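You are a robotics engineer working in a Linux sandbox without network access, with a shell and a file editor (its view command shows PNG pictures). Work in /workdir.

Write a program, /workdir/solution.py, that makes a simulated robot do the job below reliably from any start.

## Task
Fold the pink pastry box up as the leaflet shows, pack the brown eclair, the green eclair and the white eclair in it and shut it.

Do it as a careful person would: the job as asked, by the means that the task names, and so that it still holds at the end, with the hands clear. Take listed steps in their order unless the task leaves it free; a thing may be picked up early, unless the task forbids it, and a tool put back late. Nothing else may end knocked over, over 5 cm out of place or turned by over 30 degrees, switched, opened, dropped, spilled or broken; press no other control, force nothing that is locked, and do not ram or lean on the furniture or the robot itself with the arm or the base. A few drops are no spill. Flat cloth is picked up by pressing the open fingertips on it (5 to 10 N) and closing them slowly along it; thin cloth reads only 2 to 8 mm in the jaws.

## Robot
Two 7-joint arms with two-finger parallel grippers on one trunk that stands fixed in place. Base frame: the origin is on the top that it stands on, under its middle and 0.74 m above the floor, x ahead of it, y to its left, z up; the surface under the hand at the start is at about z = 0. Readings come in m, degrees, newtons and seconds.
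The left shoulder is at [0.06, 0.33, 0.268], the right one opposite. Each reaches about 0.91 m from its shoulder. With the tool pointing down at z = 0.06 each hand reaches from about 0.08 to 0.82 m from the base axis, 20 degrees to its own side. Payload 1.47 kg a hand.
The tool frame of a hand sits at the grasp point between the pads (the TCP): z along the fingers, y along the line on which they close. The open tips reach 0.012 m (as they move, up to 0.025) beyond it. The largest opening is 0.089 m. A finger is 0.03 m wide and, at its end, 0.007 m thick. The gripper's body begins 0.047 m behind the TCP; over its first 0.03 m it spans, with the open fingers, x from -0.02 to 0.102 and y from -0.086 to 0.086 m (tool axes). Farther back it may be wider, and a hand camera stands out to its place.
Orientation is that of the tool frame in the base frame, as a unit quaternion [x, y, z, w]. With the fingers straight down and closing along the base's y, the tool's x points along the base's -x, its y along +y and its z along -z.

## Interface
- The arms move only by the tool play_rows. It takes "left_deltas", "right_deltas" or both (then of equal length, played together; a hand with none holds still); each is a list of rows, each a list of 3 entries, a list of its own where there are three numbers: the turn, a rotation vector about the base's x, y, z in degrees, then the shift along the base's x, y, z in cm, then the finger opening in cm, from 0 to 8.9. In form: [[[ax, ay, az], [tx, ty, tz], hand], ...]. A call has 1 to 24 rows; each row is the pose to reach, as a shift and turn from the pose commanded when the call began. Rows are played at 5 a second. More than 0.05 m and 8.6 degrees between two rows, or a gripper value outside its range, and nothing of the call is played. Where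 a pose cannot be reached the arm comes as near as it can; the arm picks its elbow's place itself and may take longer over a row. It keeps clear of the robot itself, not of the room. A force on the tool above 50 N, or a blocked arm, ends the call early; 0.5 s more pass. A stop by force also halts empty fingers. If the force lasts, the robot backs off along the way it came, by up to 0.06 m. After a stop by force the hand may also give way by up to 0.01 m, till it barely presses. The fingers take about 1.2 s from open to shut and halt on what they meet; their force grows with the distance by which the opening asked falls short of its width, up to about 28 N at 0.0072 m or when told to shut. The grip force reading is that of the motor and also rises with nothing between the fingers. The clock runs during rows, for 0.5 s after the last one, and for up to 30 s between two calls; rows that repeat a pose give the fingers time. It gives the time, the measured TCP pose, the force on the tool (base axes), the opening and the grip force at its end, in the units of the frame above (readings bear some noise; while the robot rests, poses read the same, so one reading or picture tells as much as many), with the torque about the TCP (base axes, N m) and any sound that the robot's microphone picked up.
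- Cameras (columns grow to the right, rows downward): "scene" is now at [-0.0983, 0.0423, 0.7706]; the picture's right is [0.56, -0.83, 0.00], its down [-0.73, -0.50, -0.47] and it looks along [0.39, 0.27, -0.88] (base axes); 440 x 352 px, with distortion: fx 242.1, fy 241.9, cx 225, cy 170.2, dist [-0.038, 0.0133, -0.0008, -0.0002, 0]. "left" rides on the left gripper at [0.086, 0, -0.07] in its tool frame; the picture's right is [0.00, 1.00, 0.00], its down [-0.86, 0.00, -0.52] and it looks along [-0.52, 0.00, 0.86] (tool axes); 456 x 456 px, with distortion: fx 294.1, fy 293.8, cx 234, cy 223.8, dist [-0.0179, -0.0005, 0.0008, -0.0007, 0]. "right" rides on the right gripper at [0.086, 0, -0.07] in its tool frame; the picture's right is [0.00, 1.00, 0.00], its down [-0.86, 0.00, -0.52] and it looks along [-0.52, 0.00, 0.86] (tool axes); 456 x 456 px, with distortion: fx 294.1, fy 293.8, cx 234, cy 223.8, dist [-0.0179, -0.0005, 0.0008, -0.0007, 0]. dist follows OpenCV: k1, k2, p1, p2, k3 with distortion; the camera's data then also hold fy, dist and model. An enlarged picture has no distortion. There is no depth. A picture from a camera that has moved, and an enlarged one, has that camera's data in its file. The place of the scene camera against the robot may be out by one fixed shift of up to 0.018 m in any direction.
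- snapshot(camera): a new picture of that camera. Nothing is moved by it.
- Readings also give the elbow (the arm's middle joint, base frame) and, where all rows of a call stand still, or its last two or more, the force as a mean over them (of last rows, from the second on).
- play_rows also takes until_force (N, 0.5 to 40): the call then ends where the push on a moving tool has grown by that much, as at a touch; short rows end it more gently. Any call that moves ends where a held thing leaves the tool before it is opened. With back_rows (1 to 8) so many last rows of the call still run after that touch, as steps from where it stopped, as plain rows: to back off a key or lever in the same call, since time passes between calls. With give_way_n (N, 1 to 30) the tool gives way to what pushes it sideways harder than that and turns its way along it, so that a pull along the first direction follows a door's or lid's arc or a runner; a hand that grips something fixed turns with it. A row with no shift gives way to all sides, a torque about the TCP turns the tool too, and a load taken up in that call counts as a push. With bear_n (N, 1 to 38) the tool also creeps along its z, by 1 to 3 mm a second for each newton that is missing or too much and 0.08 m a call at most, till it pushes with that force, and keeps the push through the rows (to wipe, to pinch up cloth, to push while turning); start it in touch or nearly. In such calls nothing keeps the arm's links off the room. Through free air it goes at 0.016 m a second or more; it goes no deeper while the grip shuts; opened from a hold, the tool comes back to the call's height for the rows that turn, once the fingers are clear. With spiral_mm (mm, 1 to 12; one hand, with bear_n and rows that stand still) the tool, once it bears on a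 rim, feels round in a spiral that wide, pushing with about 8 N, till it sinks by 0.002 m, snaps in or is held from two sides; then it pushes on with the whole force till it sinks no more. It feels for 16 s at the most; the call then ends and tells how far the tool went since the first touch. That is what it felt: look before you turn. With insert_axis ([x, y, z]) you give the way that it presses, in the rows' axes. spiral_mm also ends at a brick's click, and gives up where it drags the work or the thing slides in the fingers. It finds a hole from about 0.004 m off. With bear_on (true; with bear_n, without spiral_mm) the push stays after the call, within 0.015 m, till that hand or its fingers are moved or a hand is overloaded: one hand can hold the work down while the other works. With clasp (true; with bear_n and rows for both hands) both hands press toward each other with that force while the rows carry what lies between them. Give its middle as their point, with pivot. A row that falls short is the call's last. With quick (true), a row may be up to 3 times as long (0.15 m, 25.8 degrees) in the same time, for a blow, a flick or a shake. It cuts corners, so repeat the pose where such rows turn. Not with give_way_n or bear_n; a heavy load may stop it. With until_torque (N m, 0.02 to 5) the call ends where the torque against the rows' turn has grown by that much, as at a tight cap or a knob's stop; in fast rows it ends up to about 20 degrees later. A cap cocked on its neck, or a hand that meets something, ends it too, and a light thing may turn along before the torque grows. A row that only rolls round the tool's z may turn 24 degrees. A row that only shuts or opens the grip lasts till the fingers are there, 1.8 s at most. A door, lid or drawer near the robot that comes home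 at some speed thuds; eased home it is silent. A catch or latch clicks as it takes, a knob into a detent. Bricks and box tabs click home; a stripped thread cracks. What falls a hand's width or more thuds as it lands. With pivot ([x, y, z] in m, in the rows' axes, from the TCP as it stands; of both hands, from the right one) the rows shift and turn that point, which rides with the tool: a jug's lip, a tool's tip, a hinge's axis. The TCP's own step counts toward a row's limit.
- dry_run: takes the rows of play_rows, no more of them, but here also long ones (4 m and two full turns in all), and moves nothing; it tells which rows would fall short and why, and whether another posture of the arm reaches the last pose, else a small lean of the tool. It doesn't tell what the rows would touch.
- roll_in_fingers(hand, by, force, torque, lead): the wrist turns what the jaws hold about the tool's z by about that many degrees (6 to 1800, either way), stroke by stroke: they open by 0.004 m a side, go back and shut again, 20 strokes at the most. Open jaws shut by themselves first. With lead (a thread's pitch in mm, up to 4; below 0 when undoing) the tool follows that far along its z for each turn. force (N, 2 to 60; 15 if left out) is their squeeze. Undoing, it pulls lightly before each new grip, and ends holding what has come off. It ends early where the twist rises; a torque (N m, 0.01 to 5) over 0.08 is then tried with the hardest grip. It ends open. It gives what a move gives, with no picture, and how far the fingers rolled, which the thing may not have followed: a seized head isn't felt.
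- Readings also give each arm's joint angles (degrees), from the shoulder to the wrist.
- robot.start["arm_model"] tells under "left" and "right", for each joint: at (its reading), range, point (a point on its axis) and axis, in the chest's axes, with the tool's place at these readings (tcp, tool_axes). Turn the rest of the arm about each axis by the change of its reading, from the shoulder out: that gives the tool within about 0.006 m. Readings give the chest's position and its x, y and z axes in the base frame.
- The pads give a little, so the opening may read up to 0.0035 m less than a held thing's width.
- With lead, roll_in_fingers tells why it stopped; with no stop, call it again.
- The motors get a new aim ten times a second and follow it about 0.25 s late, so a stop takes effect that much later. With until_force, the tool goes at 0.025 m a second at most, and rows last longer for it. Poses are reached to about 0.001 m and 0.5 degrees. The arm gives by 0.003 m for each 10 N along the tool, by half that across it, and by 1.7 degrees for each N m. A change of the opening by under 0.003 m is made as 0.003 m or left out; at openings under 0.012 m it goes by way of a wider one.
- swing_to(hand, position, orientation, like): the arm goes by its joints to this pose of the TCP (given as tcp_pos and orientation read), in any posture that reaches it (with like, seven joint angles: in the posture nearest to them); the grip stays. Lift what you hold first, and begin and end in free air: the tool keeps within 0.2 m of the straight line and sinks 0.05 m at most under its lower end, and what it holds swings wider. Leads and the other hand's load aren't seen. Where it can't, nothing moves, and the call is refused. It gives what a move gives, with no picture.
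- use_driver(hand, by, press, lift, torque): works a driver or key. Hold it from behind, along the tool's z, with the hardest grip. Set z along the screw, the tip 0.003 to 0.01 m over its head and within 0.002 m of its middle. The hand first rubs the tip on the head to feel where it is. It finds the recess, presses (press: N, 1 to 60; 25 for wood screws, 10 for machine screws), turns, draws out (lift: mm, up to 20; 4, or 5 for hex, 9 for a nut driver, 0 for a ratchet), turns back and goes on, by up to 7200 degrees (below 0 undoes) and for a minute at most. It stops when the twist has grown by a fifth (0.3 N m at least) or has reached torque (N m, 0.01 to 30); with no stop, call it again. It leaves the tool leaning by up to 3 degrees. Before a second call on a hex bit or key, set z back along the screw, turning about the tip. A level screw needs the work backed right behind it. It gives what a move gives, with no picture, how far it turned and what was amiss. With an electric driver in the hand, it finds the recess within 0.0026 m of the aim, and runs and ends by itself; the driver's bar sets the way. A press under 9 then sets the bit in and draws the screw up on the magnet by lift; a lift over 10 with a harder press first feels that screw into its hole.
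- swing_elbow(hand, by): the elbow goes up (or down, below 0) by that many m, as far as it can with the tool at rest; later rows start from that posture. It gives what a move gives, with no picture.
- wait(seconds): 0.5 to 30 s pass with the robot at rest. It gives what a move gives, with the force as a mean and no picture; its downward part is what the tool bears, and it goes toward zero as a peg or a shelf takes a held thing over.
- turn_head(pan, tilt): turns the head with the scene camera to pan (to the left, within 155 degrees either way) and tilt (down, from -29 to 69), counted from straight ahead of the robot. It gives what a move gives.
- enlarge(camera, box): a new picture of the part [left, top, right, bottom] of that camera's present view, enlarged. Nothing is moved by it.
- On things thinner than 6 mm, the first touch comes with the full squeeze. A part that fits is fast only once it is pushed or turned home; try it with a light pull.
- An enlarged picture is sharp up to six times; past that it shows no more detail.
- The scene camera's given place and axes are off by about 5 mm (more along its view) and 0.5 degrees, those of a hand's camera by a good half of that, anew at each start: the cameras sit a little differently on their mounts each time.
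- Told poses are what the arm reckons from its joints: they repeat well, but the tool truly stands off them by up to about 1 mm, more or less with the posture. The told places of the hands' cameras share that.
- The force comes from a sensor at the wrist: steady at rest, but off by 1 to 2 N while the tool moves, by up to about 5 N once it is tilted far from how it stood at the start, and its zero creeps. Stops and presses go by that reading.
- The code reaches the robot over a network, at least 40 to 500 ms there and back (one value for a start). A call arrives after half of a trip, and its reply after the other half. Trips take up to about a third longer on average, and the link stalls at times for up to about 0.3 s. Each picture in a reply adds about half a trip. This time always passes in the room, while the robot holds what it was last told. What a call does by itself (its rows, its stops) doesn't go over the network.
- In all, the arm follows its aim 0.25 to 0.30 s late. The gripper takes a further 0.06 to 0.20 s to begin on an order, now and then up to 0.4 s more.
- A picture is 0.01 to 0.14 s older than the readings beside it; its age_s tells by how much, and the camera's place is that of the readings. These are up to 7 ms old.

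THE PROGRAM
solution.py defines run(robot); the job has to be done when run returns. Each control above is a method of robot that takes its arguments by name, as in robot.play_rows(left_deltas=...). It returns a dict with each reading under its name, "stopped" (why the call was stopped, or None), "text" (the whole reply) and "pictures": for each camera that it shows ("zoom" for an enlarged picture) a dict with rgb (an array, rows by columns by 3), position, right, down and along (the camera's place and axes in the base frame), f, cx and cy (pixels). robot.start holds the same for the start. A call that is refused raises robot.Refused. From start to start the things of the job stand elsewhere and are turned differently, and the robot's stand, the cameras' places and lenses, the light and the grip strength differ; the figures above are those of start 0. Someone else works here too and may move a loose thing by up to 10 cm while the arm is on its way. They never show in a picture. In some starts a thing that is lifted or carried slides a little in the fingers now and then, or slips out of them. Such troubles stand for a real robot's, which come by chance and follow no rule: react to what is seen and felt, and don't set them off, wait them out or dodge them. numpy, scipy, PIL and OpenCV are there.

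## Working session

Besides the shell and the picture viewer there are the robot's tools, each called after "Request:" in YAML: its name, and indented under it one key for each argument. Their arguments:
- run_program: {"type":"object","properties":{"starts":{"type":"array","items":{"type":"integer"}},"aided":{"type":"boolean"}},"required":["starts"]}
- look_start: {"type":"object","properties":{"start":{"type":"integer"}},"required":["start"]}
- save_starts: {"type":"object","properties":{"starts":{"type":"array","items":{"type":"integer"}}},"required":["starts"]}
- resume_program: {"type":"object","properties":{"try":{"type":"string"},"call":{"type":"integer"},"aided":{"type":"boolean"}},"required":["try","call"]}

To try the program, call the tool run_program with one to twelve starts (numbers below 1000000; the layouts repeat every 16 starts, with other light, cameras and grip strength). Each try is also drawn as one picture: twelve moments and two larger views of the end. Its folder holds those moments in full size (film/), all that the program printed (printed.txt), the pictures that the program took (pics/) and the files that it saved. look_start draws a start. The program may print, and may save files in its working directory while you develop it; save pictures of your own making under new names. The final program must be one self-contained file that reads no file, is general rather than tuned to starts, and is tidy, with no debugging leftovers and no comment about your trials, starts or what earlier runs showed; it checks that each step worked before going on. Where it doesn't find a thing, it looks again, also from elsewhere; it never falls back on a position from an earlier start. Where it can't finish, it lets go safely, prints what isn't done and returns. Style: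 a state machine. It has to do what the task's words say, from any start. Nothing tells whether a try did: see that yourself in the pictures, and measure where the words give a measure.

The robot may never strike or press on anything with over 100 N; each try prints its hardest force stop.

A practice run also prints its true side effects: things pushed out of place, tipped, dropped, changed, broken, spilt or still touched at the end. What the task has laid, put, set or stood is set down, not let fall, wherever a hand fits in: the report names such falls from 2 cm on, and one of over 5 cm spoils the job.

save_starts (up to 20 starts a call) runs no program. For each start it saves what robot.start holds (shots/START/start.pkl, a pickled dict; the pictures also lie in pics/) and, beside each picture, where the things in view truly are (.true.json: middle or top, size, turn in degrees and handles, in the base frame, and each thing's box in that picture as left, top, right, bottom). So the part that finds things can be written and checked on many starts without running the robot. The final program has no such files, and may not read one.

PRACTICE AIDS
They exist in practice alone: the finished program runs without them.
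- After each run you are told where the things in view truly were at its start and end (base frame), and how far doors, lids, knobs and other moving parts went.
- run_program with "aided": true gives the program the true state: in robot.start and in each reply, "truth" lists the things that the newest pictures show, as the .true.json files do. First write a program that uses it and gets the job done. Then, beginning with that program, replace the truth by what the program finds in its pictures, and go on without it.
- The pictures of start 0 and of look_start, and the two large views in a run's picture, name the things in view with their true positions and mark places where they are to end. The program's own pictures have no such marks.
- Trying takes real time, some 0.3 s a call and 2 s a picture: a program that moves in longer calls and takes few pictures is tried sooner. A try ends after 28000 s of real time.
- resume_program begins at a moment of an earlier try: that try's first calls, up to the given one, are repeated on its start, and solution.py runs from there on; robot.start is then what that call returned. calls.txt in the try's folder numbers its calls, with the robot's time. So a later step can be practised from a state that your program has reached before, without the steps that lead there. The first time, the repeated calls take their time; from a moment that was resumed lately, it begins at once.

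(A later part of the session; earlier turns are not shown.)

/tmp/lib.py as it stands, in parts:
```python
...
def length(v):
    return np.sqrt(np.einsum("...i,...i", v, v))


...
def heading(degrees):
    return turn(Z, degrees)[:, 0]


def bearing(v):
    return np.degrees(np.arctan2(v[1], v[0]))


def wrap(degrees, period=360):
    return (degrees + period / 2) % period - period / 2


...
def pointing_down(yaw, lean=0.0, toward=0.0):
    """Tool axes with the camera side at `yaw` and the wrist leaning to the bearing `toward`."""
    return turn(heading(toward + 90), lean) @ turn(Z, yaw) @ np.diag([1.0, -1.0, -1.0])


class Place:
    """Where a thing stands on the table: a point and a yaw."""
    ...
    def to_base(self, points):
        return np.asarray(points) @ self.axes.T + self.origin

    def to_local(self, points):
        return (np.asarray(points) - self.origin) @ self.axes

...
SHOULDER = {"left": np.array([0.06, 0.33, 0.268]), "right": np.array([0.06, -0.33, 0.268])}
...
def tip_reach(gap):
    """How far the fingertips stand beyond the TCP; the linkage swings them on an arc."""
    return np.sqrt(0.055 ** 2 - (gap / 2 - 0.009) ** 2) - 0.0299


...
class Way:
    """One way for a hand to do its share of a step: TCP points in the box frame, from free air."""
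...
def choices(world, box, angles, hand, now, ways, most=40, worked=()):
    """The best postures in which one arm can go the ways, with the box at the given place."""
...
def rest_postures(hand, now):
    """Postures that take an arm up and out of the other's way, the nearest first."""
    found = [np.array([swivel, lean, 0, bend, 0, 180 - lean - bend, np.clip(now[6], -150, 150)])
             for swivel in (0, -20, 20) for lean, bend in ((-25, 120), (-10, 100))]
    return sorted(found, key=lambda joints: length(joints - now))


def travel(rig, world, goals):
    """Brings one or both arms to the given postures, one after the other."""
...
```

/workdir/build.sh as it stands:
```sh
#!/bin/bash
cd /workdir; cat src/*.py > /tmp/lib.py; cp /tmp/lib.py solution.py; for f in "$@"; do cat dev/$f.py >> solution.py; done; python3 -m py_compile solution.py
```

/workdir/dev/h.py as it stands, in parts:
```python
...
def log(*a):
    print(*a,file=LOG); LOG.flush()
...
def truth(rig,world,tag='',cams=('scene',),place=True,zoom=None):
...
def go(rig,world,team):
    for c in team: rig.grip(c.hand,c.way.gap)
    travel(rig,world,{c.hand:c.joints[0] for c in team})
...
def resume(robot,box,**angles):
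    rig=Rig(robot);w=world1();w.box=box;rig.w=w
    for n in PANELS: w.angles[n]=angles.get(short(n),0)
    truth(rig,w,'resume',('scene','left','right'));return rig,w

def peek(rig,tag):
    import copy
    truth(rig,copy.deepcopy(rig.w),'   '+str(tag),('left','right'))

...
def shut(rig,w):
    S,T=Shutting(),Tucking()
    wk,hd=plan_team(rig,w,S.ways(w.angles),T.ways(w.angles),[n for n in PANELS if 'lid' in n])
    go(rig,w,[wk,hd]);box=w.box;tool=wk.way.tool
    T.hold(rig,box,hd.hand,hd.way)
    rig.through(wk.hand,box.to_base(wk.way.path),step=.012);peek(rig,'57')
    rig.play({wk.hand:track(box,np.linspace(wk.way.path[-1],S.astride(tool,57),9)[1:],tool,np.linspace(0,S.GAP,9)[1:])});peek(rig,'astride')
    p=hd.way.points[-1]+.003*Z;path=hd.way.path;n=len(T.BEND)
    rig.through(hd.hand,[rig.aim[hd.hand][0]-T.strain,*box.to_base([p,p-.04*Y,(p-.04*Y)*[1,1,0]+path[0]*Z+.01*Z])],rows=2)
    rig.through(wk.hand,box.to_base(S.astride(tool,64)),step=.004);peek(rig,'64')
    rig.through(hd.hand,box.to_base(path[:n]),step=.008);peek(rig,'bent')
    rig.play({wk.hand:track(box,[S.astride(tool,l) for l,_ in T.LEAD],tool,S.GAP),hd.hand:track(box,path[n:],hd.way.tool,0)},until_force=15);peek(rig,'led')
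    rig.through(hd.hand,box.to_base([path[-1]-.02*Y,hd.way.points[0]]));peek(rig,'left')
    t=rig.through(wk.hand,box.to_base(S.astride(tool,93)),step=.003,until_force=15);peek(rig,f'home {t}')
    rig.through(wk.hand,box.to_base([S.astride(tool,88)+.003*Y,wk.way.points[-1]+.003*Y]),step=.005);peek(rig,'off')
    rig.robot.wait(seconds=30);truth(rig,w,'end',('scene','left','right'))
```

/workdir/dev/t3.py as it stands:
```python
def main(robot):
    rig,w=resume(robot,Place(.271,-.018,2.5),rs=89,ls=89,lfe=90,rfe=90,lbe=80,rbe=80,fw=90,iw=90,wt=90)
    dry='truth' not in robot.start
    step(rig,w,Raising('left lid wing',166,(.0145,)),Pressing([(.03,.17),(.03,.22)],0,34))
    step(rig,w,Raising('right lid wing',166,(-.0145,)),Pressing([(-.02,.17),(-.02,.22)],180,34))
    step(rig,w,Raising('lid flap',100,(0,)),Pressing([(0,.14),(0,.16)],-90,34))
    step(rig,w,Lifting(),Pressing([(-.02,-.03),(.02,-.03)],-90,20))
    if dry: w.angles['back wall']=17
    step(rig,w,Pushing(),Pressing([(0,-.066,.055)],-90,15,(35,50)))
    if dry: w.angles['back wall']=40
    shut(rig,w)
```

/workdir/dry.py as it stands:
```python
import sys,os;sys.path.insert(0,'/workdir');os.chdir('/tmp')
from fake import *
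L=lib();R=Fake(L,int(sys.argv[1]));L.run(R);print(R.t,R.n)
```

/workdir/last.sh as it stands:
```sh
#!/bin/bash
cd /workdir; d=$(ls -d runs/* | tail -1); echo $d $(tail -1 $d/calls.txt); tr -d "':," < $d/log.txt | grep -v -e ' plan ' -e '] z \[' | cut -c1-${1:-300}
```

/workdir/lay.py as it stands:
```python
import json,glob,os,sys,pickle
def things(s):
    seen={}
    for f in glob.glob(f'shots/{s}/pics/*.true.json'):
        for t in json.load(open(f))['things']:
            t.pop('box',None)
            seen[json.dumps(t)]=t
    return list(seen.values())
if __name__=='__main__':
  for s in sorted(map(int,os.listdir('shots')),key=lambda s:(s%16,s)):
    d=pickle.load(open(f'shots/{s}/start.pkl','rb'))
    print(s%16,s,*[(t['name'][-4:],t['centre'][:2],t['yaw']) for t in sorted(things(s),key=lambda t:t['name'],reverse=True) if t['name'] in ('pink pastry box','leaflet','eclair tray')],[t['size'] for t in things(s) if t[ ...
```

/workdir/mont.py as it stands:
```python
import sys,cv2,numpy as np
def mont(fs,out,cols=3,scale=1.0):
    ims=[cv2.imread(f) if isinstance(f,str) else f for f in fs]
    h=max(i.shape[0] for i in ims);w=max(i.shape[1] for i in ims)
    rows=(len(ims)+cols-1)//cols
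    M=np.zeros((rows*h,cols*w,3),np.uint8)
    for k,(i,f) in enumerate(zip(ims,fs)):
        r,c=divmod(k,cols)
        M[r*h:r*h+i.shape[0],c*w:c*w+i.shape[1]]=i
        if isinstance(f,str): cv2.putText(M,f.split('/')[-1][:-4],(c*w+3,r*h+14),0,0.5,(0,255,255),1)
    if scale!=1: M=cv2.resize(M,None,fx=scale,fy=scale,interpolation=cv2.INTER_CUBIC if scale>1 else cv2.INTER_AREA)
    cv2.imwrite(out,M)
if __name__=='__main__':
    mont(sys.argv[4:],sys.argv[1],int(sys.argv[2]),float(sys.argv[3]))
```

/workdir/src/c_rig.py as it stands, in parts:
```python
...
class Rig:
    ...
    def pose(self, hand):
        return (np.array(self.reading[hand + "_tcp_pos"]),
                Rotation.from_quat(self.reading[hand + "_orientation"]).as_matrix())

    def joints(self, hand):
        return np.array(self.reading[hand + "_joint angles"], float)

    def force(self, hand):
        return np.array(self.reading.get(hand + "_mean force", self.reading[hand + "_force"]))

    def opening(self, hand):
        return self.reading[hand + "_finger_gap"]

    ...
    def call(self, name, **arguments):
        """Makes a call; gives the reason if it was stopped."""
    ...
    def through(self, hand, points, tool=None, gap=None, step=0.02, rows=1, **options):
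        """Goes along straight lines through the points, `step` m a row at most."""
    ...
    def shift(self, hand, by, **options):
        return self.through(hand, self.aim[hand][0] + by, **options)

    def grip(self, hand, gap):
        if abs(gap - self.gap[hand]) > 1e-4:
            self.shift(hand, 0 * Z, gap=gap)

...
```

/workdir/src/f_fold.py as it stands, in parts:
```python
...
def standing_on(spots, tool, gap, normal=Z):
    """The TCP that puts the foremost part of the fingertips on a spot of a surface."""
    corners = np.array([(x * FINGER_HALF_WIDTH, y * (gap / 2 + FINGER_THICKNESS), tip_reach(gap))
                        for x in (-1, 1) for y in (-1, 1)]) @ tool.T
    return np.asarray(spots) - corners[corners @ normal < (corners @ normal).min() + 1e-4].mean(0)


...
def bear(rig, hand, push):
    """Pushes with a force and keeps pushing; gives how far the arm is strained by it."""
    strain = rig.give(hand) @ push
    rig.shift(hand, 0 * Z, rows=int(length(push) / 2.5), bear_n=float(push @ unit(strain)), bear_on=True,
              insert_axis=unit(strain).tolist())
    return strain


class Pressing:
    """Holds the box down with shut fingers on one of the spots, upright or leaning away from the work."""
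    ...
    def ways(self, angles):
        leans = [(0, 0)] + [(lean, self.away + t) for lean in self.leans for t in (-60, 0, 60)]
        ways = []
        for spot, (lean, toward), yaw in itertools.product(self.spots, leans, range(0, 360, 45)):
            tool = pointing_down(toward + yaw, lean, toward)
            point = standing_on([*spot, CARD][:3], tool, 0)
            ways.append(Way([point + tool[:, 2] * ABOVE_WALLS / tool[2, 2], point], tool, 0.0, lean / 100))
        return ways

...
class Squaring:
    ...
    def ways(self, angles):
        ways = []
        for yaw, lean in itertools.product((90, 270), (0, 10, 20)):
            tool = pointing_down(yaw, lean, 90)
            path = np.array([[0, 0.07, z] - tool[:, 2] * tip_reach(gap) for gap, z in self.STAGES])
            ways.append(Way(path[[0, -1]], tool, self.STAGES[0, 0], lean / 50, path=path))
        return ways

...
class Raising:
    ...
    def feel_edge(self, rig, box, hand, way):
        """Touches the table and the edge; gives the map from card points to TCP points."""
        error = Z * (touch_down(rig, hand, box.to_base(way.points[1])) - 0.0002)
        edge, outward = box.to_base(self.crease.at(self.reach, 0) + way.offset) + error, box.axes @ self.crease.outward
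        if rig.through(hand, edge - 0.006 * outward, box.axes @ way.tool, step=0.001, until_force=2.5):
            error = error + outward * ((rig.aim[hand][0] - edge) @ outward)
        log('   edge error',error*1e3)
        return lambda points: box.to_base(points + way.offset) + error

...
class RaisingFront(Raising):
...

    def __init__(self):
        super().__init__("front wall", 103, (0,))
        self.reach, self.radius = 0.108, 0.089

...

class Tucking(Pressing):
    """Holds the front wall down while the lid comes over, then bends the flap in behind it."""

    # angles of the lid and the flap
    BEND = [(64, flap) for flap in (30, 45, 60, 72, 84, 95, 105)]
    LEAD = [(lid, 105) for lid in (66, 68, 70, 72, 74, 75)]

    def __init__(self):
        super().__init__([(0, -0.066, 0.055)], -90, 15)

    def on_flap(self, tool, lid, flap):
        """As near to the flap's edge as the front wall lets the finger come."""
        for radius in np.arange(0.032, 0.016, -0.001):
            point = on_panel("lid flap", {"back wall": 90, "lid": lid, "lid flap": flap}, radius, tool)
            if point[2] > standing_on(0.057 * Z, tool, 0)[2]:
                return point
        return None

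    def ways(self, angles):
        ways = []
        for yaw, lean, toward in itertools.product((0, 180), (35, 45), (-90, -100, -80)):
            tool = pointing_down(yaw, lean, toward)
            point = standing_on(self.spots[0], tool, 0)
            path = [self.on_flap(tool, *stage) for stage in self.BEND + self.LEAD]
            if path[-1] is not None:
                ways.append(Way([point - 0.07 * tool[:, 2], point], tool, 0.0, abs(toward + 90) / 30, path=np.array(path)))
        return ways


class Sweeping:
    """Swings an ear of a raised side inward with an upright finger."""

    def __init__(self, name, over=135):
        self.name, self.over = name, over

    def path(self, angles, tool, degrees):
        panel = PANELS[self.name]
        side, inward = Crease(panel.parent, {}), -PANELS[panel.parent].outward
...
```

```bash
cd /workdir && python3 - <<'E'
s=open('src/f_fold.py').read()
a=s.index('        if rig.through(hand, edge - 0.006');b=s.index("        log('   edge error'")
s=s[:a]+'''        rig.shift(hand, 0.0005 * Z)
        for _ in range(3):
            touched = rig.through(hand, edge - 0.006 * outward + 0.0006 * Z, box.axes @ way.tool, step=0.001, until_force=2.5)
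            early = (rig.aim[hand][0] - edge) @ outward
            if early < 0.0025:
                break
        error = error + outward * early * touched
'''+s[b:]
a=s.index('class Tucking');b=s.index('class Sweeping')
t=s[a:b]
t=t.replace('''    def __init__(self):
        super().__init__([(0, -0.066, 0.055)], -90, 15)
''','''    GAP = 0.017

    def __init__(self):
        super().__init__([(0, -0.066, 0.046)], 90, 12)

    def hold(self, rig, box, hand, way):
        rig.through(hand, box.to_base(way.points[-1] + 0.006 * Z))
        rig.through(hand, box.to_base(way.points[-1] - 0.008 * Z), step=0.002, until_force=4)
        self.strain = bear(rig, hand, -self.force * Z)
''').replace("point = standing_on(self.spots[0], tool, 0)","point = self.spots[0] - tool[:, 2] * tip_reach(self.GAP)").replace("point], tool, 0.0,","point], tool, self.GAP,")
s=s[:a]+t+s[b:]
open('src/f_fold.py','w').write(s)
s=open('dev/h.py').read()
s=s.replace('''    p=hd.way.points[-1]+.003*Z;path=hd.way.path;n=len(T.BEND)
    rig.through(hd.hand,[rig.aim[hd.hand][0]-T.strain,*box.to_base([p,p-.04*Y,(p-.04*Y)*[1,1,0]+path[0]*Z+.01*Z])],rows=2)
''','''    p=hd.way.points[-1]+.007*Z;path=hd.way.path;n=len(T.BEND);q=p-.04*Y+.02*Z
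    rig.through(hd.hand,[rig.aim[hd.hand][0]-T.strain,*box.to_base([p,q])],rows=2)
    rig.through(hd.hand,box.to_base(q*[1,1,0]+path[0]*Z+.01*Z),gap=0.)
''').replace("    T.hold(rig,box,hd.hand,hd.way)\n","    T.hold(rig,box,hd.hand,hd.way);peek(rig,f'hook {box.to_local(rig.pose(hd.hand)[0])-hd.way.points[-1]}')\n")
open('dev/h.py','w').write(s)
s=open('dev/t3.py').read().split('\n')
del s[3:5]
s='\n'.join(s).replace("Pressing([(0,-.066,.055)],-90,15,(35,50))","Pressing([(0,-.03)],-90,20)").replace("wt=90)","wt=90,llw=86,rlw=87)")
open('dev/t3.py','w').write(s)
E
./build.sh h t3 && python3 dry.py 1; grep -e plan -e TROU /tmp/log.txt | tail -4| cut -c1-200
```

```text
134.39823924029662 104
  plan left 40 150 1.36
  plan right 0 0 inf
  plan left 7 130 2.03
  plan right 0 0 inf
```

Request:
resume_program:
  try: "049_start1"
  call: 223
  aided: true

```text
start 1: the program ran to its end; ended at 598 s after 98 calls; force stops 0; side effects: sus box lid is still touched; picture: runs/050_start1/film.png
truly, at the start (base frame, m): pink pastry box middle [0.204, -0.129, 0.002], turned -20.0 degrees; eclair middle [0.161, -0.476, 0.017], turned -180.0 degrees; pink pastry box inside top [0.205, -0.128, 0.003], turned -20.0 degrees; eclair middle [0.095, -0.48, 0.017], turned -177.0 degrees; eclair middle [0.029, -0.484, 0.017], turned -174.0 degrees; pink pastry box right back ear middle [0.332, -0.075, 0.002], turned to 0.0 degrees (shut 90.0, open 0.0); pink pastry box right lid wing middle [0.354, 0.016, 0.002], turned to 0.0 degrees (shut 90.0, open 0.0); pink pastry box right side middle [0.301, -0.164, 0.002], turned to -0.0 degrees (shut 90.0, open 0.0); pink pastry box lid middle [0.267, 0.044, 0.002], turned to 0.0 degrees (shut 90.0, open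 0.0); pink pastry box back wall middle [0.236, -0.04, 0.002], turned to -0.0 degrees (shut 90.0, open 0.0); pink pastry box lid flap middle [0.296, 0.124, 0.002], turned to 0.0 degrees (shut 90.0, open 0.0); pink pastry box right front ear middle [0.268, -0.253, 0.002], turned to -0.0 degrees (shut 90.0, open 0.0); eclair tray middle [0.095, -0.48, 0.005], turned -177.0 degrees; pink pastry box left lid wing middle [0.182, 0.078, 0.002], turned to 0.0 degrees (shut 90.0, open 0.0); pink pastry box front wall middle [0.172, -0.219, 0.002], turned to -0.0 degrees (shut 90.0, open 0.0); pink pastry box left back ear middle [0.14, -0.006, 0.002], turned to 0.0 degrees (shut 90.0, open 0.0)
truly, at the end (base frame, m): pink pastry box middle [0.271, -0.137, 0.002], turned 1.0 degrees; pink pastry box inside top [0.271, -0.135, 0.003], turned 1.0 degrees; eclair middle [0.029, -0.484, 0.017], turned -174.0 degrees; pink pastry box lid middle [0.269, -0.029, 0.105], turned to 32.2 degrees (shut 90.0, open 0.0); pink pastry box wall top middle [0.272, -0.203, 0.053], turned to 76.9 degrees (shut 90.0, open 0.0); pink pastry box back wall middle [0.269, -0.052, 0.022], turned to 51.4 degrees (shut 90.0, open 0.0); pink pastry box right lid wing middle [0.343, -0.046, 0.11], turned to 85.3 degrees (shut 90.0, open 0.0); pink pastry box left lid wing middle [0.196, -0.049, 0.11], turned to 85.1 degrees (shut 90.0, open 0.0); pink pastry box inner wall middle [0.272, -0.199, 0.029], turned to 102.1 degrees (shut 90.0, open 0.0); pink pastry box lid flap middle [0.269, -0.034, 0.185], turned to 43.8 degrees (shut 90.0, open 0.0); pink pastry box front wall middle [0.272, -0.206, 0.027], turned to 89.6 degrees (shut 90.0, open 0.0); pink pastry box right back ear middle [0.318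, -0.068, 0.028], turned to 86.1 degrees (shut 90.0, open 0.0); pink pastry box right side middle [0.348, -0.135, 0.027], turned to 88.6 degrees (shut 90.0, open 0.0); pink pastry box left back ear middle [0.221, -0.07, 0.028], turned to 86.1 degrees (shut 90.0, open 0.0); pink pastry box left front ear middle [0.224, -0.204, 0.028], turned to 89.6 degrees (shut 90.0, open 0.0); pink pastry box left side middle [0.194, -0.138, 0.027], turned to 88.6 degrees (shut 90.0, open 0.0)
truly, parts that move: pink pastry box right back ear turns from 90 (shut) to 0 (open) degrees: 0 at the start, 0 to 97.3 on the way, 86.1 at the end; pink pastry box right lid wing turns from 90 (shut) to 0 (open) degrees: 0 at the start, 0 to 163.2 on the way, 85.3 at the end; pink pastry box right side turns from 90 (shut) to 0 (open) degrees: -0 at the start, -0 to 88.9 on the way, 88.6 at the end; pink pastry box lid turns from 90 (shut) to 0 (open) degrees: 0 at the start, -0.4 to 57 on the way, 32.2 at the end; pink pastry box back wall turns from 90 (shut) to 0 (open) degrees: -0 at the start, -0.2 to 90.5 on the way, 51.4 at the end; pink pastry box lid flap turns from 90 (shut) to 0 (open) degrees: 0 at the start, 0 to 96.9 on the way, 43.8 at the end; pink pastry box right front ear turns from 90 (shut) to 0 (open) degrees: -0 at the start, -0 to 90 on the way, 89.9 at the end; pink pastry box left lid wing turns from 90 (shut) to 0 (open) degrees: 0 at the start, 0 to 162 on the way, 85.1 at the end
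```

```bash
cd /workdir && ./last.sh
```

```text
runs/050_start1 321 597.4 s snapshot
resume t 414.6 273 -20 2.7 {fw 90 wt 81 iw 98 ls 89 lbe 79 llw 86 rs 89 rfe 90 rbe 80 rlw 87} FL 0 0 -1 FR 0 0 1
   edge error [-0.0599  1.279  -0.4707]
   over t 441.7 273 -20 2.7 {lf 97} FL -3 0 17 FR 0 -3 35
lid flap t 447.9 273 -20 2.7 {lf 46} FL 1 0 0 FR 0 0 1
   over t 473.5 272 -22 2.1 {wt 77 iw 102 bw 57 l 4 lbe 86 rbe 87 rlw 97} FL 1 0 -2 FR 3 -1 19
back wall t 479.7 272 -21 2.3 {bw 15 l 0 lbe 80 rbe 81 rlw 87} FL 0 -1 -1 FR 0 0 0
back wall t 511.6 271 -23 1.7 {bw 41 l 3 lf 49 lbe 85 rbe 85} FL 0 0 0 FR 0 0 0
   hook [-0.001  -0.0007 -0.0083] t 530.1 271 -28 1.7 tilt 2 {bw 32 l 1 lfe 90 lbe 83 rbe 83} FL -1 0 -1 FR 1 1 7
   57 t 538.9 270 -29 1.4 {bw 90 l 53 lf 17 lbe 90 rbe 90} FL -2 4 2 FR 1 -1 11
   astride t 542.0 270 -30 1.5 {} FL -2 0 1 FR 1 0 12
   64 t 549.0 269 -57 1.8 {l 46 lf 26} FL -2 0 0 FR 0 0 1
   bent t 553.2 269 -57 1.8 {bw 73 l 56 lf 81 lbe 88 rbe 88} FL -2 3 5 FR -1 -3 1
   led t 555.9 269 -57 1.9 {bw 75 lf 88 lbe 92 llw 85 rbe 92 rlw 86} FL -2 5 15 FR 1 -4 0
   left t 558.3 269 -58 1.8 {bw 78 lf 44 lbe 96 rbe 97 rlw 84} FL -1 3 11 FR 0 0 1
   home True t 561.1 270 -81 1.7 {bw 86 l 45 lbe 89 rbe 89} FL -2 1 0 FR 0 0 1
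   off t 565.1 271 -137 1.0 {bw 51 l 32 lbe 86 rbe 86} FL -2 0 -1 FR -1 0 1
end t 565.1 271 -137 1.0 {} FL -2 0 -1 FR -1 0 1
```

```bash
cd /workdir && grep -e ' 51[12]\.' runs/050_start1/calls.txt | tr '\n' ';'; python3 - <<'E'
from lay import *
S=set()
for s in os.listdir('shots'):
    for t in things(s):
        if t['name'].startswith('eclair') or t['name']=='leaflet': S.add((t['name'],tuple(t['size']),t['centre'][2]))
print(S); print([t for t in things(0) if t['name']=='eclair'][:1])
E
cp dev/t3.py dev/t8.py; cat > dev/t3.py <<'E'
def main(robot):
    rig,w=resume(robot,Place(.271,-.023,1.7),rs=89,ls=89,lfe=90,rfe=90,lbe=80,rbe=80,fw=90,iw=90,wt=90,llw=86,rlw=87,lf=49,bw=41)
    h='right'
    travel(rig,w,{'left':rest_postures('left',rig.joints('left'))[0]})
    for k,(e,x) in enumerate(((Place(.161,-.476,-180),.042),(Place(.095,-.48,-177),-.042),(Place(.029,-.484,-174),0))):
        z=.014+tip_reach(.034)
        c=choices(w,e,{},h,rig.joints(h),[Way([[0,0,z+.1],[0,0,z+.045]],pointing_down(y),.05) for y in (90,270)])[0]
        go(rig,w,[c]);th=truth(rig,w,'above',(h,),False)
        rig.through(h,e.to_base([0,0,z]))
        for g in (.036,.035,.034,.0335,.033,.0325,.032,.031)[2*bool(k):]:
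            rig.grip(h,.04);rig.grip(h,g);f=rig.reading[h+'_finger_force'];log('grip',g,rig.opening(h),f,rig.force(h))
            if f>3.2: break
        rig.call('wait',seconds=1);f0=rig.force(h)
        rig.shift(h,.1*Z);rig.call('wait',seconds=1);log('lifted',rig.opening(h),rig.reading[h+'_finger_force'],f0,rig.force(h));peek(rig,'held')
        c=choices(w,w.box,w.angles,h,rig.joints(h),[Way([[x,.002,z+.075],[x,.002,z-.001]],pointing_down(y,6*bool(x),180*(x>0)),rig.gap[h]) for y in (90,270)])[0]
        go(rig,w,[c]);rig.through(h,w.box.to_base(c.way.points[1]+.03*Z))
        t=rig.through(h,w.box.to_base(c.way.points[1]),step=.004,until_force=3);peek(rig,f'down {t} {rig.pose(h)[0][2]-z}')
        rig.grip(h,rig.gap[h]+.0045);rig.through(h,w.box.to_base(c.way.points[0]),step=.01)
        th=truth(rig,w,'placed',(h,));log([(w.box.to_local(t['centre'])*1e3).round() for t in rig.robot.snapshot(camera=h)['truth'] if t['name']=='eclair'])
E
./build.sh h t3 && python3 dry.py 1; grep -e plan -e TROU /tmp/log.txt | tail -4| cut -c1-200
```

```text
275 511.6 s play_rows;276 511.9 s snapshot;277 512.2 s snapshot;{('eclair', (0.034, 0.096, 0.026), 0.017), ('leaflet', (0.42, 0.193, 0.265), 0.133), ('eclair tray', (0.21, 0.14, 0.01), 0.005)}
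[{'name': 'eclair', 'centre': [0.293, 0.477, 0.017], 'size': [0.034, 0.096, 0.026], 'yaw': 42.0, 'tilt': 0, 'foot_top_z': [0.004, 0.03]}]
101.04609147507063 110
```

Request:
resume_program:
  try: "050_start1"
  call: 277
  aided: true

```text
start 1: the program ran to its end; ended at 658 s after 107 calls; force stops 0; side effects: eclair brown on the floor; eclair brown was dropped, not set down; eclair was let fall 3 cm into its place; picture: runs/051_start1/film.png
truly, at the start (base frame, m): pink pastry box middle [0.204, -0.129, 0.002], turned -20.0 degrees; eclair middle [0.161, -0.476, 0.017], turned -180.0 degrees; pink pastry box inside top [0.205, -0.128, 0.003], turned -20.0 degrees; eclair middle [0.095, -0.48, 0.017], turned -177.0 degrees; eclair middle [0.029, -0.484, 0.017], turned -174.0 degrees; pink pastry box right back ear middle [0.332, -0.075, 0.002], turned to 0.0 degrees (shut 90.0, open 0.0); pink pastry box right lid wing middle [0.354, 0.016, 0.002], turned to 0.0 degrees (shut 90.0, open 0.0); pink pastry box right side middle [0.301, -0.164, 0.002], turned to -0.0 degrees (shut 90.0, open 0.0); pink pastry box lid middle [0.267, 0.044, 0.002], turned to 0.0 degrees (shut 90.0, open 0.0); pink pastry box back wall middle [0.236, -0.04, 0.002], turned to -0.0 degrees (shut 90.0, open 0.0); pink pastry box lid flap middle [0.296, 0.124, 0.002], turned to 0.0 degrees (shut 90.0, open 0.0); pink pastry box right front ear middle [0.268, -0.253, 0.002], turned to -0.0 degrees (shut 90.0, open 0.0); eclair tray middle [0.095, -0.48, 0.005], turned -177.0 degrees; pink pastry box left lid wing middle [0.182, 0.078, 0.002], turned to 0.0 degrees (shut 90.0, open 0.0); pink pastry box front wall middle [0.172, -0.219, 0.002], turned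 to -0.0 degrees (shut 90.0, open 0.0); pink pastry box left back ear middle [0.14, -0.006, 0.002], turned to 0.0 degrees (shut 90.0, open 0.0)
truly, at the end (base frame, m): pink pastry box middle [0.276, -0.024, 0.002], turned 3.0 degrees; eclair middle [0.588, -0.241, -0.727], turned 35.0 degrees; pink pastry box inside top [0.276, -0.022, 0.003], turned 3.0 degrees; eclair middle [0.229, -0.026, 0.016], turned -176.0 degrees; eclair middle [0.027, -0.483, 0.017], turned -169.0 degrees; pink pastry box wall top middle [0.279, -0.09, 0.053], turned to 77.0 degrees (shut 90.0, open 0.0); pink pastry box inner wall middle [0.279, -0.086, 0.029], turned to 102.0 degrees (shut 90.0, open 0.0); pink pastry box front wall middle [0.279, -0.093, 0.027], turned to 89.6 degrees (shut 90.0, open 0.0); pink pastry box left side middle [0.199, -0.027, 0.027], turned to 88.5 degrees (shut 90.0, open 0.0); pink pastry box right side middle [0.353, -0.02, 0.027], turned to 88.5 degrees (shut 90.0, open 0.0); pink pastry box left back ear middle [0.224, 0.043, 0.028], turned to 83.3 degrees (shut 90.0, open 0.0); pink pastry box right back ear middle [0.322, 0.048, 0.028], turned to 83.3 degrees (shut 90.0, open 0.0); pink pastry box back wall middle [0.272, 0.067, 0.016], turned to 34.0 degrees (shut 90.0, open 0.0); pink pastry box lid middle [0.268, 0.14, 0.068], turned to 1.9 degrees (shut 90.0, open 0.0); pink pastry box right lid wing middle [0.342, 0.134, 0.085], turned to 87.3 degrees (shut 90.0, open 0.0); pink pastry box left lid wing middle [0.196, 0.128, 0.085], turned to 86.3 degrees (shut 90.0, open 0.0)
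truly, parts that move: pink pastry box right back ear turns from 90 (shut) to 0 (open) degrees: 0 at the start, 0 to 86.8 on the way, 83.3 at the end; pink pastry box right lid wing turns from 90 (shut) to 0 (open) degrees: 0 at the start, 0 to 97.8 on the way, 87.3 at the end; pink pastry box right side turns from 90 (shut) to 0 (open) degrees: -0 at the start, -0 to 88.8 on the way, 88.5 at the end; pink pastry box lid turns from 90 (shut) to 0 (open) degrees: 0 at the start, -0.4 to 10.4 on the way, 1.9 at the end; pink pastry box back wall turns from 90 (shut) to 0 (open) degrees: -0 at the start, -0.2 to 58.8 on the way, 34 at the end; pink pastry box lid flap turns from 90 (shut) to 0 (open) degrees: 0 at the start, 0 to 96.9 on the way, 49.4 at the end; pink pastry box right front ear turns from 90 (shut) to 0 (open) degrees: -0 at the start, -0 to 89.9 on the way, 89.9 at the end; pink pastry box left lid wing turns from 90 (shut) to 0 (open) degrees: 0 at the start, 0 to 86.3 on the way, 86.3 at the end
```

```bash
cd /workdir && ./last.sh
```

```text
runs/051_start1 384 658.0 s snapshot
resume t 512.2 271 -23 1.7 {fw 90 wt 77 iw 102 bw 41 l 3 lf 49 ls 88 lfe 90 lbe 85 rs 88 rbe 85 rlw 87} FL 0 0 0 FR 0 0 0
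above t 529.0 271 -23 1.7 {} FL 0 0 -1 FR 0 0 0
grip 0.036 0.0357 0.0 [-0.41  0.06  0.16]
grip 0.035 0.0347 0.0 [-0.45  0.09  0.18]
grip 0.034 0.0339 0.1 [-0.43  0.1   0.25]
grip 0.0335 0.0339 0.4 [-0.41  0.13  0.23]
grip 0.033 0.0336 2.0 [-0.44  0.14  0.28]
grip 0.0325 0.0336 2.5 [-0.45  0.1   0.28]
grip 0.032 0.0336 4.9 [-0.36  0.17  0.35]
lifted 0.0336 5.0 [-0.4   0.17  0.44] [-0.44  0.09 -0.24]
   held t 553.8 271 -20 1.8 {} FL -1 0 -1 FR 0 0 0
  NOTE heard  thud
  NOTE stopped (right hand)  the held thing left the tool; the commanded pose is now the measured one
   down True 0.02798492855834884 t 561.9 274 -23 2.1 {bw 34 lbe 83 llw 86 rfe 90 rbe 83} FL -1 0 -1 FR 0 0 1
placed t 565.7 276 -24 2.6 {} FL -1 0 -1 FR 0 0 0
[array([ 302. -231. -727.]) array([-267. -449.   17.])]
above t 572.3 276 -24 2.6 {} FL -1 0 -1 FR 0 0 0
grip 0.034 0.0339 1.0 [-0.36  0.11  0.41]
grip 0.0335 0.0339 0.2 [-0.36  0.11  0.41]
grip 0.033 0.0336 1.9 [-0.37  0.13  0.45]
grip 0.0325 0.0336 2.6 [-0.39  0.14  0.47]
grip 0.032 0.0336 4.3 [-0.39  0.16  0.51]
lifted 0.0336 5.1 [-0.39  0.12  0.56] [-0.41  0.17 -0.2 ]
   held t 592.2 276 -24 2.6 {} FL 0 0 -1 FR 0 0 0
   down True -0.0005150714416511659 t 605.4 276 -24 2.6 {} FL 0 0 -1 FR 0 0 0
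placed t 610.0 276 -24 2.6 {} FL 0 0 -1 FR 0 0 0
[array([ 302. -231. -727.]) array([-45.   1.  16.]) array([-267. -449.   17.])]
above t 621.0 276 -24 2.6 {} FL 0 0 -1 FR 0 0 0
grip 0.034 0.0343 0.1 [-0.29  0.33  0.3 ]
grip 0.0335 0.0339 1.7 [-0.25  0.33  0.38]
grip 0.033 0.0336 2.7 [-0.24  0.38  0.37]
grip 0.0325 0.0336 2.1 [-0.24  0.43  0.34]
grip 0.032 0.0336 4.9 [-0.3   0.37  0.29]
lifted 0.0315 0.0 [-0.3  0.4  0.3] [-0.48  0.39  0.15]
   held t 643.8 276 -23 2.7 {} FL 0 0 -1 FR 0 0 0
   down False -0.0010150714416511664 t 653.2 276 -24 2.6 {} FL 0 0 -1 FR 0 0 0
placed t 657.4 276 -24 2.6 {} FL 0 0 -1 FR 0 0 0
[array([ 302. -231. -727.]) array([-47.  -0.  16.]) array([-270. -448.   17.])]
```

```bash
cd /workdir && awk '$2>550 && $2<563' runs/051_start1/calls.txt | tr '\n' ';'; cd runs/051_start1/pics; ls *right.png | tr '\n' ' '; python3 ../../../mont.py /tmp/m.png 4 0.75 $(ls *right.png | sed -n '2p;3p;9p;13p')
```

```text
305 550.3 s wait;306 552.1 s play_rows;307 553.8 s wait;308 554.0 s snapshot;309 554.4 s snapshot;310 557.0 s swing_to;311 559.2 s swing_to;312 560.6 s play_rows;313 561.9 s play_rows;314 562.1 s snapshot;315 562.5 s snapshot;332_right.png 341_right.png 362_right.png 368_right.png 371_right.png 372_right.png 377_right.png 393_right.png 402_right.png 405_right.png 406_right.png 412_right.png 430_right.png 436_right.png 439_right.png 440_right.png 
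```

View /tmp/m.png

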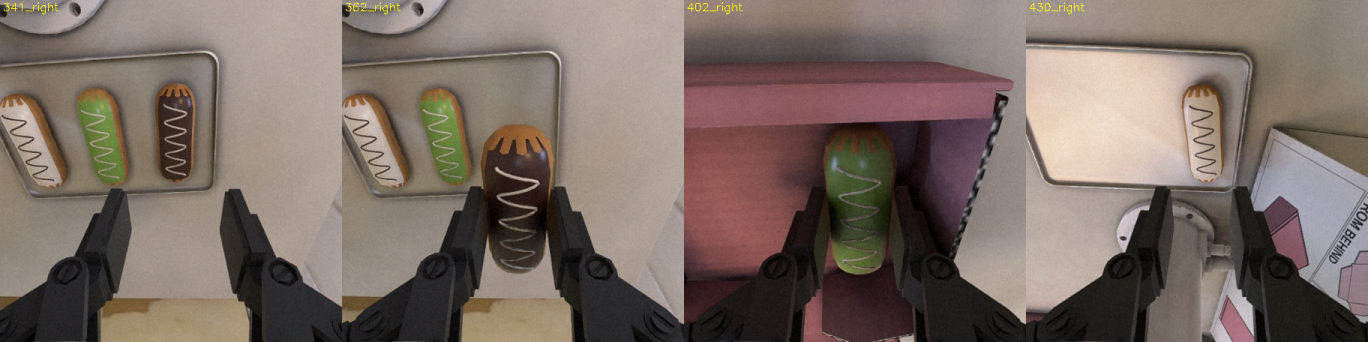

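```bash
cd /workdir; cat > dev/t3.py <<'E'
def main(robot):
    rig,w=resume(robot,Place(.271,-.023,1.7),rs=89,ls=89,lfe=90,rfe=90,lbe=80,rbe=80,fw=90,iw=90,wt=90,llw=86,rlw=87,lf=49,bw=41)
    h='right'
    travel(rig,w,{'left':rest_postures('left',rig.joints('left'))[0]})
    for k,(e,x) in enumerate(((Place(.161,-.476,-180),.037),(Place(.095,-.48,-177),-.037),(Place(.029,-.484,-174),0))):
        z=.006+tip_reach(.034);ways=[]
        for y in (90,270):
            for dy in (0,360,-360):
                a,b=e.origin-SHOULDER[h]*[1,1,0],w.box.to_base([x,-.15,0])-SHOULDER[h]*[1,1,0]
                y0=e.yaw+y;y1=y0+wrap(w.box.yaw-90-y0)+dy
                P=[e.origin+Z*(z+.1),e.origin+Z*(z+.036)];T=[pointing_down(y0)]*2
                for s in np.linspace(0,1,13)[1:]:
                    P.append(SHOULDER[h]*[1,1,0]+heading(bearing(a)+s*wrap(bearing(b)-bearing(a)))*(length(a)*(1-s)+length(b)*s)+Z*(z+.036));T.append(pointing_down(y0+s*(y1-y0)))
                t=pointing_down(y1,4*bool(x),w.box.yaw+180*(x>0))
                P+=list(w.box.to_base([[x,-.125,z+.057],[x,.002,z+.057],[x,.002,z-.001]]));T+=[t]*3
                ways.append(Way(w.box.to_local(P),w.box.axes.T@np.array(T),.05))
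        c=choices(w,w.box,w.angles,h,rig.joints(h),ways)[0];P=w.box.to_base(c.way.points);T=w.box.axes@c.way.tools
        go(rig,w,[c]);rig.through(h,e.to_base([0,0,z+.01]));rig.through(h,e.to_base([0,0,z]),step=.004,until_force=3)
        rig.grip(h,.04);rig.grip(h,.032);log('grip',rig.opening(h),rig.reading[h+'_finger_force'],rig.pose(h)[0][2]-z)
        for i in range(1,len(P)-1):
            rig.through(h,P[i],T[i],step=.015)
            if rig.opening(h)<.0328: log('LOST',i,rig.pose(h)[0]);break
        log('lifted',rig.opening(h),rig.reading[h+'_finger_force'],rig.force(h));peek(rig,'held')
        t=rig.through(h,P[-1],step=.004,until_force=2);peek(rig,f'down {t} {rig.pose(h)[0][2]-z:.4f}')
        rig.grip(h,.037);rig.through(h,P[-2],step=.01)
        if k==1:
            rig.through(h,w.box.to_base([0,.002,z+.057]),pointing_down(w.box.yaw-90),gap=0.);rig.through(h,w.box.to_base([0,.002,z+.001]));rig.through(h,w.box.to_base([0,.002,z]),gap=.038);rig.grip(h,.03);rig.shift(h,.06*Z)
        th=truth(rig,w,'placed',(h,));log([((w.box.to_local(t['centre'])*1e3).round(),t['yaw']) for t in rig.robot.snapshot(camera=h)['truth'] if t['name']=='eclair'])
E
./build.sh h t3 && python3 dry.py 1; grep -e plan -e TROU /tmp/log.txt | tail -4| cut -c1-200
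```

```text
86.78476010413213 66
```

Request:
resume_program:
  try: "050_start1"
  call: 277
  aided: true

```text
start 1: the program ran to its end; ended at 677 s after 112 calls; force stops 0; side effects: none; picture: runs/052_start1/film.png
truly, at the start (base frame, m): pink pastry box middle [0.204, -0.129, 0.002], turned -20.0 degrees; eclair middle [0.161, -0.476, 0.017], turned -180.0 degrees; pink pastry box inside top [0.205, -0.128, 0.003], turned -20.0 degrees; eclair middle [0.095, -0.48, 0.017], turned -177.0 degrees; eclair middle [0.029, -0.484, 0.017], turned -174.0 degrees; pink pastry box right back ear middle [0.332, -0.075, 0.002], turned to 0.0 degrees (shut 90.0, open 0.0); pink pastry box right lid wing middle [0.354, 0.016, 0.002], turned to 0.0 degrees (shut 90.0, open 0.0); pink pastry box right side middle [0.301, -0.164, 0.002], turned to -0.0 degrees (shut 90.0, open 0.0); pink pastry box lid middle [0.267, 0.044, 0.002], turned to 0.0 degrees (shut 90.0, open 0.0); pink pastry box back wall middle [0.236, -0.04, 0.002], turned to -0.0 degrees (shut 90.0, open 0.0); pink pastry box lid flap middle [0.296, 0.124, 0.002], turned to 0.0 degrees (shut 90.0, open 0.0); pink pastry box right front ear middle [0.268, -0.253, 0.002], turned to -0.0 degrees (shut 90.0, open 0.0); eclair tray middle [0.095, -0.48, 0.005], turned -177.0 degrees; pink pastry box left lid wing middle [0.182, 0.078, 0.002], turned to 0.0 degrees (shut 90.0, open 0.0); pink pastry box front wall middle [0.172, -0.219, 0.002], turned to -0.0 degrees (shut 90.0, open 0.0); pink pastry box left back ear middle [0.14, -0.006, 0.002], turned to 0.0 degrees (shut 90.0, open 0.0)
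truly, at the end (base frame, m): pink pastry box middle [0.272, -0.024, 0.002], turned 2.0 degrees; eclair middle [0.321, -0.019, 0.016], turned 2.0 degrees; pink pastry box inside top [0.272, -0.022, 0.003], turned 2.0 degrees; eclair middle [0.221, -0.023, 0.016], turned -179.0 degrees; eclair middle [0.271, -0.022, 0.016], turned -179.0 degrees; pink pastry box wall top middle [0.274, -0.09, 0.053], turned to 77.0 degrees (shut 90.0, open 0.0); pink pastry box inner wall middle [0.273, -0.086, 0.029], turned to 102.0 degrees (shut 90.0, open 0.0); pink pastry box front wall middle [0.274, -0.093, 0.027], turned to 89.6 degrees (shut 90.0, open 0.0); pink pastry box left side middle [0.194, -0.026, 0.027], turned to 88.5 degrees (shut 90.0, open 0.0); pink pastry box right side middle [0.349, -0.021, 0.027], turned to 88.5 degrees (shut 90.0, open 0.0); pink pastry box left back ear middle [0.221, 0.044, 0.028], turned to 83.6 degrees (shut 90.0, open 0.0); pink pastry box right back ear middle [0.318, 0.047, 0.028], turned to 83.6 degrees (shut 90.0, open 0.0); pink pastry box back wall middle [0.269, 0.066, 0.016], turned to 35.4 degrees (shut 90.0, open 0.0); pink pastry box lid middle [0.267, 0.138, 0.07], turned to 2.1 degrees (shut 90.0, open 0.0); pink pastry box right lid wing middle [0.34, 0.131, 0.087], turned to 87.3 degrees (shut 90.0, open 0.0); pink pastry box left lid wing middle [0.194, 0.127, 0.087], turned to 86.3 degrees (shut 90.0, open 0.0)
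truly, parts that move: pink pastry box right back ear turns from 90 (shut) to 0 (open) degrees: 0 at the start, 0 to 84.6 on the way, 83.6 at the end; pink pastry box right lid wing turns from 90 (shut) to 0 (open) degrees: 0 at the start, 0 to 87.3 on the way, 87.3 at the end; pink pastry box right side turns from 90 (shut) to 0 (open) degrees: -0 at the start, -0 to 88.5 on the way, 88.5 at the end; pink pastry box lid turns from 90 (shut) to 0 (open) degrees: 0 at the start, 0 to 2.7 on the way, 2.1 at the end; pink pastry box back wall turns from 90 (shut) to 0 (open) degrees: -0 at the start, -0 to 35.5 on the way, 35.4 at the end; pink pastry box lid flap turns from 90 (shut) to 0 (open) degrees: 0 at the start, 0 to 49.4 on the way, 49.4 at the end; pink pastry box right front ear turns from 90 (shut) to 0 (open) degrees: -0 at the start, -0 to 89.9 on the way, 89.9 at the end; pink pastry box left lid wing turns from 90 (shut) to 0 (open) degrees: 0 at the start, 0 to 86.3 on the way, 86.3 at the end
```

```bash
cd /workdir && ./last.sh
```

```text
runs/052_start1 389 677.0 s snapshot
resume t 512.2 271 -23 1.7 {fw 90 wt 77 iw 102 l 3 lf 49 ls 88 lfe 90 lbe 85 rs 88 rbe 85 rlw 87} FL 0 0 0 FR 0 0 0
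grip 0.0336 4.2 -0.00021507144165116426
lifted 0.0336 4.1 [-0.5  0.  -0.2]
   held t 561.6 271 -23 1.6 {bw 36 lbe 84 llw 86 rfe 90 rbe 84} FL 0 0 -1 FR 0 0 0
   down True -0.0006 t 566.4 272 -24 1.7 {} FL 0 0 -1 FR -1 0 1
placed t 570.6 272 -24 1.7 {} FL 0 0 -1 FR -1 0 0
[(array([37.  4. 16.]) 2.0) (array([-256. -453.   17.]) -174.0)]
grip 0.0336 3.2 -0.00021507144165116426
lifted 0.0336 2.9 [-0.5 -0.1  0. ]
   held t 611.8 272 -24 1.7 {} FL 0 0 -1 FR 0 0 0
   down False -0.0007 t 616.2 272 -24 1.7 {} FL 0 0 -1 FR 0 0 1
placed t 627.3 272 -24 1.7 {} FL 0 0 -1 FR -1 0 0
[(array([49.  3. 16.]) 2.0) (array([-51.   2.  16.]) -179.0) (array([-256. -453.   17.]) -174.0)]
grip 0.0336 2.9 -0.00011507144165116487
lifted 0.0336 3.1 [-0.4  0.3 -0.4]
   held t 667.9 272 -24 1.7 {} FL 0 0 -1 FR 0 0 0
   down False -0.0014 t 672.3 272 -24 1.7 {} FL 0 0 -1 FR 0 0 0
placed t 676.5 272 -24 1.7 {} FL 0 0 -1 FR 0 0 0
[(array([49.  3. 16.]) 2.0) (array([-51.   2.  16.]) -179.0) (array([-1.  2. 16.]) -179.0)]
```

```bash
cd /workdir && cp dev/t3.py dev/t9.py; sed -i 's/itertools.product((0, 180), (35, 45), (-90, -100, -80))/itertools.product((0, 180), (54,), (-90, -100, -80))/' src/f_fold.py; cat > dev/t3.py <<'E'
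def main(robot):
    rig,w=resume(robot,Place(.272,-.024,1.7),rs=89,ls=89,lfe=90,rfe=90,lbe=80,rbe=80,fw=90,iw=90,wt=90,llw=86,rlw=87,lf=49,bw=35)
    shut(rig,w)
E
./build.sh h t3 && python3 dry.py 1; grep -e plan -e TROU /tmp/log.txt | tail -4| cut -c1-200
```

```text
46.11799319772261 48
  plan left 10 51 2.06
  plan right 0 0 inf
```

Request:
resume_program:
  try: "052_start1"
  call: 389
  aided: true

```text
start 1: the program ran to its end; ended at 762 s after 46 calls; force stops 0; side effects: none; picture: runs/053_start1/film.png
truly, at the start (base frame, m): pink pastry box middle [0.204, -0.129, 0.002], turned -20.0 degrees; eclair middle [0.161, -0.476, 0.017], turned -180.0 degrees; pink pastry box inside top [0.205, -0.128, 0.003], turned -20.0 degrees; eclair middle [0.095, -0.48, 0.017], turned -177.0 degrees; eclair middle [0.029, -0.484, 0.017], turned -174.0 degrees; pink pastry box right back ear middle [0.332, -0.075, 0.002], turned to 0.0 degrees (shut 90.0, open 0.0); pink pastry box right lid wing middle [0.354, 0.016, 0.002], turned to 0.0 degrees (shut 90.0, open 0.0); pink pastry box right side middle [0.301, -0.164, 0.002], turned to -0.0 degrees (shut 90.0, open 0.0); pink pastry box lid middle [0.267, 0.044, 0.002], turned to 0.0 degrees (shut 90.0, open 0.0); pink pastry box back wall middle [0.236, -0.04, 0.002], turned to -0.0 degrees (shut 90.0, open 0.0); pink pastry box lid flap middle [0.296, 0.124, 0.002], turned to 0.0 degrees (shut 90.0, open 0.0); pink pastry box right front ear middle [0.268, -0.253, 0.002], turned to -0.0 degrees (shut 90.0, open 0.0); eclair tray middle [0.095, -0.48, 0.005], turned -177.0 degrees; pink pastry box left lid wing middle [0.182, 0.078, 0.002], turned to 0.0 degrees (shut 90.0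, open 0.0); pink pastry box front wall middle [0.172, -0.219, 0.002], turned to -0.0 degrees (shut 90.0, open 0.0); pink pastry box left back ear middle [0.14, -0.006, 0.002], turned to 0.0 degrees (shut 90.0, open 0.0)
truly, at the end (base frame, m): pink pastry box middle [0.272, -0.022, 0.002], turned 1.0 degrees; pink pastry box lid middle [0.272, -0.015, 0.051], turned to 93.5 degrees (shut 90.0, open 0.0); pink pastry box back wall middle [0.271, 0.048, 0.027], turned to 87.6 degrees (shut 90.0, open 0.0); pink pastry box left back ear middle [0.223, 0.042, 0.027], turned to 89.8 degrees (shut 90.0, open 0.0); pink pastry box right back ear middle [0.319, 0.045, 0.027], turned to 89.8 degrees (shut 90.0, open 0.0); pink pastry box wall top middle [0.274, -0.088, 0.053], turned to 76.7 degrees (shut 90.0, open 0.0); pink pastry box left lid wing middle [0.2, -0.02, 0.032], turned to 87.9 degrees (shut 90.0, open 0.0); pink pastry box right lid wing middle [0.345, -0.016, 0.032], turned to 87.9 degrees (shut 90.0, open 0.0); pink pastry box front wall middle [0.274, -0.091, 0.027], turned to 89.6 degrees (shut 90.0, open 0.0); pink pastry box left side middle [0.196, -0.024, 0.027], turned to 89.4 degrees (shut 90.0, open 0.0); pink pastry box right side middle [0.349, -0.02, 0.027], turned to 89.4 degrees (shut 90.0, open 0.0); pink pastry box inner wall middle [0.274, -0.084, 0.029], turned to 102.3 degrees (shut 90.0, open 0.0); pink pastry box lid flap middle [0.274, -0.08, 0.029], turned to 86.2 degrees (shut 90.0, open 0.0); pink pastry box right front ear middle [0.322, -0.087, 0.027], turned to 89.6 degrees (shut 90.0, open 0.0); eclair tray middle [0.095, -0.48, 0.005], turned -177.0 degrees; leaflet middle [-0.13, -0.284, 0.133], turned 89.0 degrees
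truly, parts that move: pink pastry box right back ear turns from 90 (shut) to 0 (open) degrees: 0 at the start, 0 to 90 on the way, 89.8 at the end; pink pastry box right lid wing turns from 90 (shut) to 0 (open) degrees: 0 at the start, 0 to 87.9 on the way, 87.9 at the end; pink pastry box right side turns from 90 (shut) to 0 (open) degrees: -0 at the start, -0 to 89.4 on the way, 89.4 at the end; pink pastry box lid turns from 90 (shut) to 0 (open) degrees: 0 at the start, 0 to 93.5 on the way, 93.5 at the end; pink pastry box back wall turns from 90 (shut) to 0 (open) degrees: -0 at the start, -0 to 90.5 on the way, 87.6 at the end; pink pastry box lid flap turns from 90 (shut) to 0 (open) degrees: 0 at the start, 0 to 94.3 on the way, 86.2 at the end; pink pastry box right front ear turns from 90 (shut) to 0 (open) degrees: -0 at the start, -0 to 90.3 on the way, 89.6 at the end; pink pastry box left lid wing turns from 90 (shut) to 0 (open) degrees: 0 at the start, 0 to 87.9 on the way, 87.9 at the end
```

```bash
cd /workdir && ./last.sh
```

```text
runs/053_start1 435 761.9 s snapshot
resume t 677.0 272 -24 1.7 {fw 90 wt 77 iw 102 bw 35 l 2 ls 88 lbe 84 llw 86 rs 88 rbe 84 rlw 87} FL 0 0 -1 FR 0 0 0
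   hook [-0.0004  0.0002 -0.0015] t 693.8 272 -24 1.8 {lf 49 lfe 90 rfe 90} FL -1 0 -1 FR -2 1 8
   57 t 702.9 272 -25 1.7 {bw 90 l 56 lbe 90 rbe 90} FL 0 1 0 FR -2 3 10
   astride t 705.9 272 -25 1.7 {} FL -1 0 0 FR -2 3 10
   64 t 711.5 273 -27 1.8 {l 62} FL -1 0 1 FR -1 1 1
   bent t 715.7 273 -23 1.8 {bw 86 l 75 lf 85} FL -1 3 0 FR -1 -5 6
   led t 718.9 273 -22 1.6 {bw 87 l 74 lf 94} FL -3 4 11 FR 0 -1 7
   left t 722.8 273 -23 1.5 {bw 86 l 78 llw 87} FL -1 1 0 FR -1 0 1
   home False t 725.8 273 -23 1.5 {bw 88 l 93 lf 86 ls 89 rs 89} FL -1 -2 3 FR -1 1 1
   off t 729.7 272 -22 1.4 {} FL -1 0 -1 FR -1 1 1
end t 729.7 272 -22 1.4 {} FL -1 0 -1 FR -1 1 1
```

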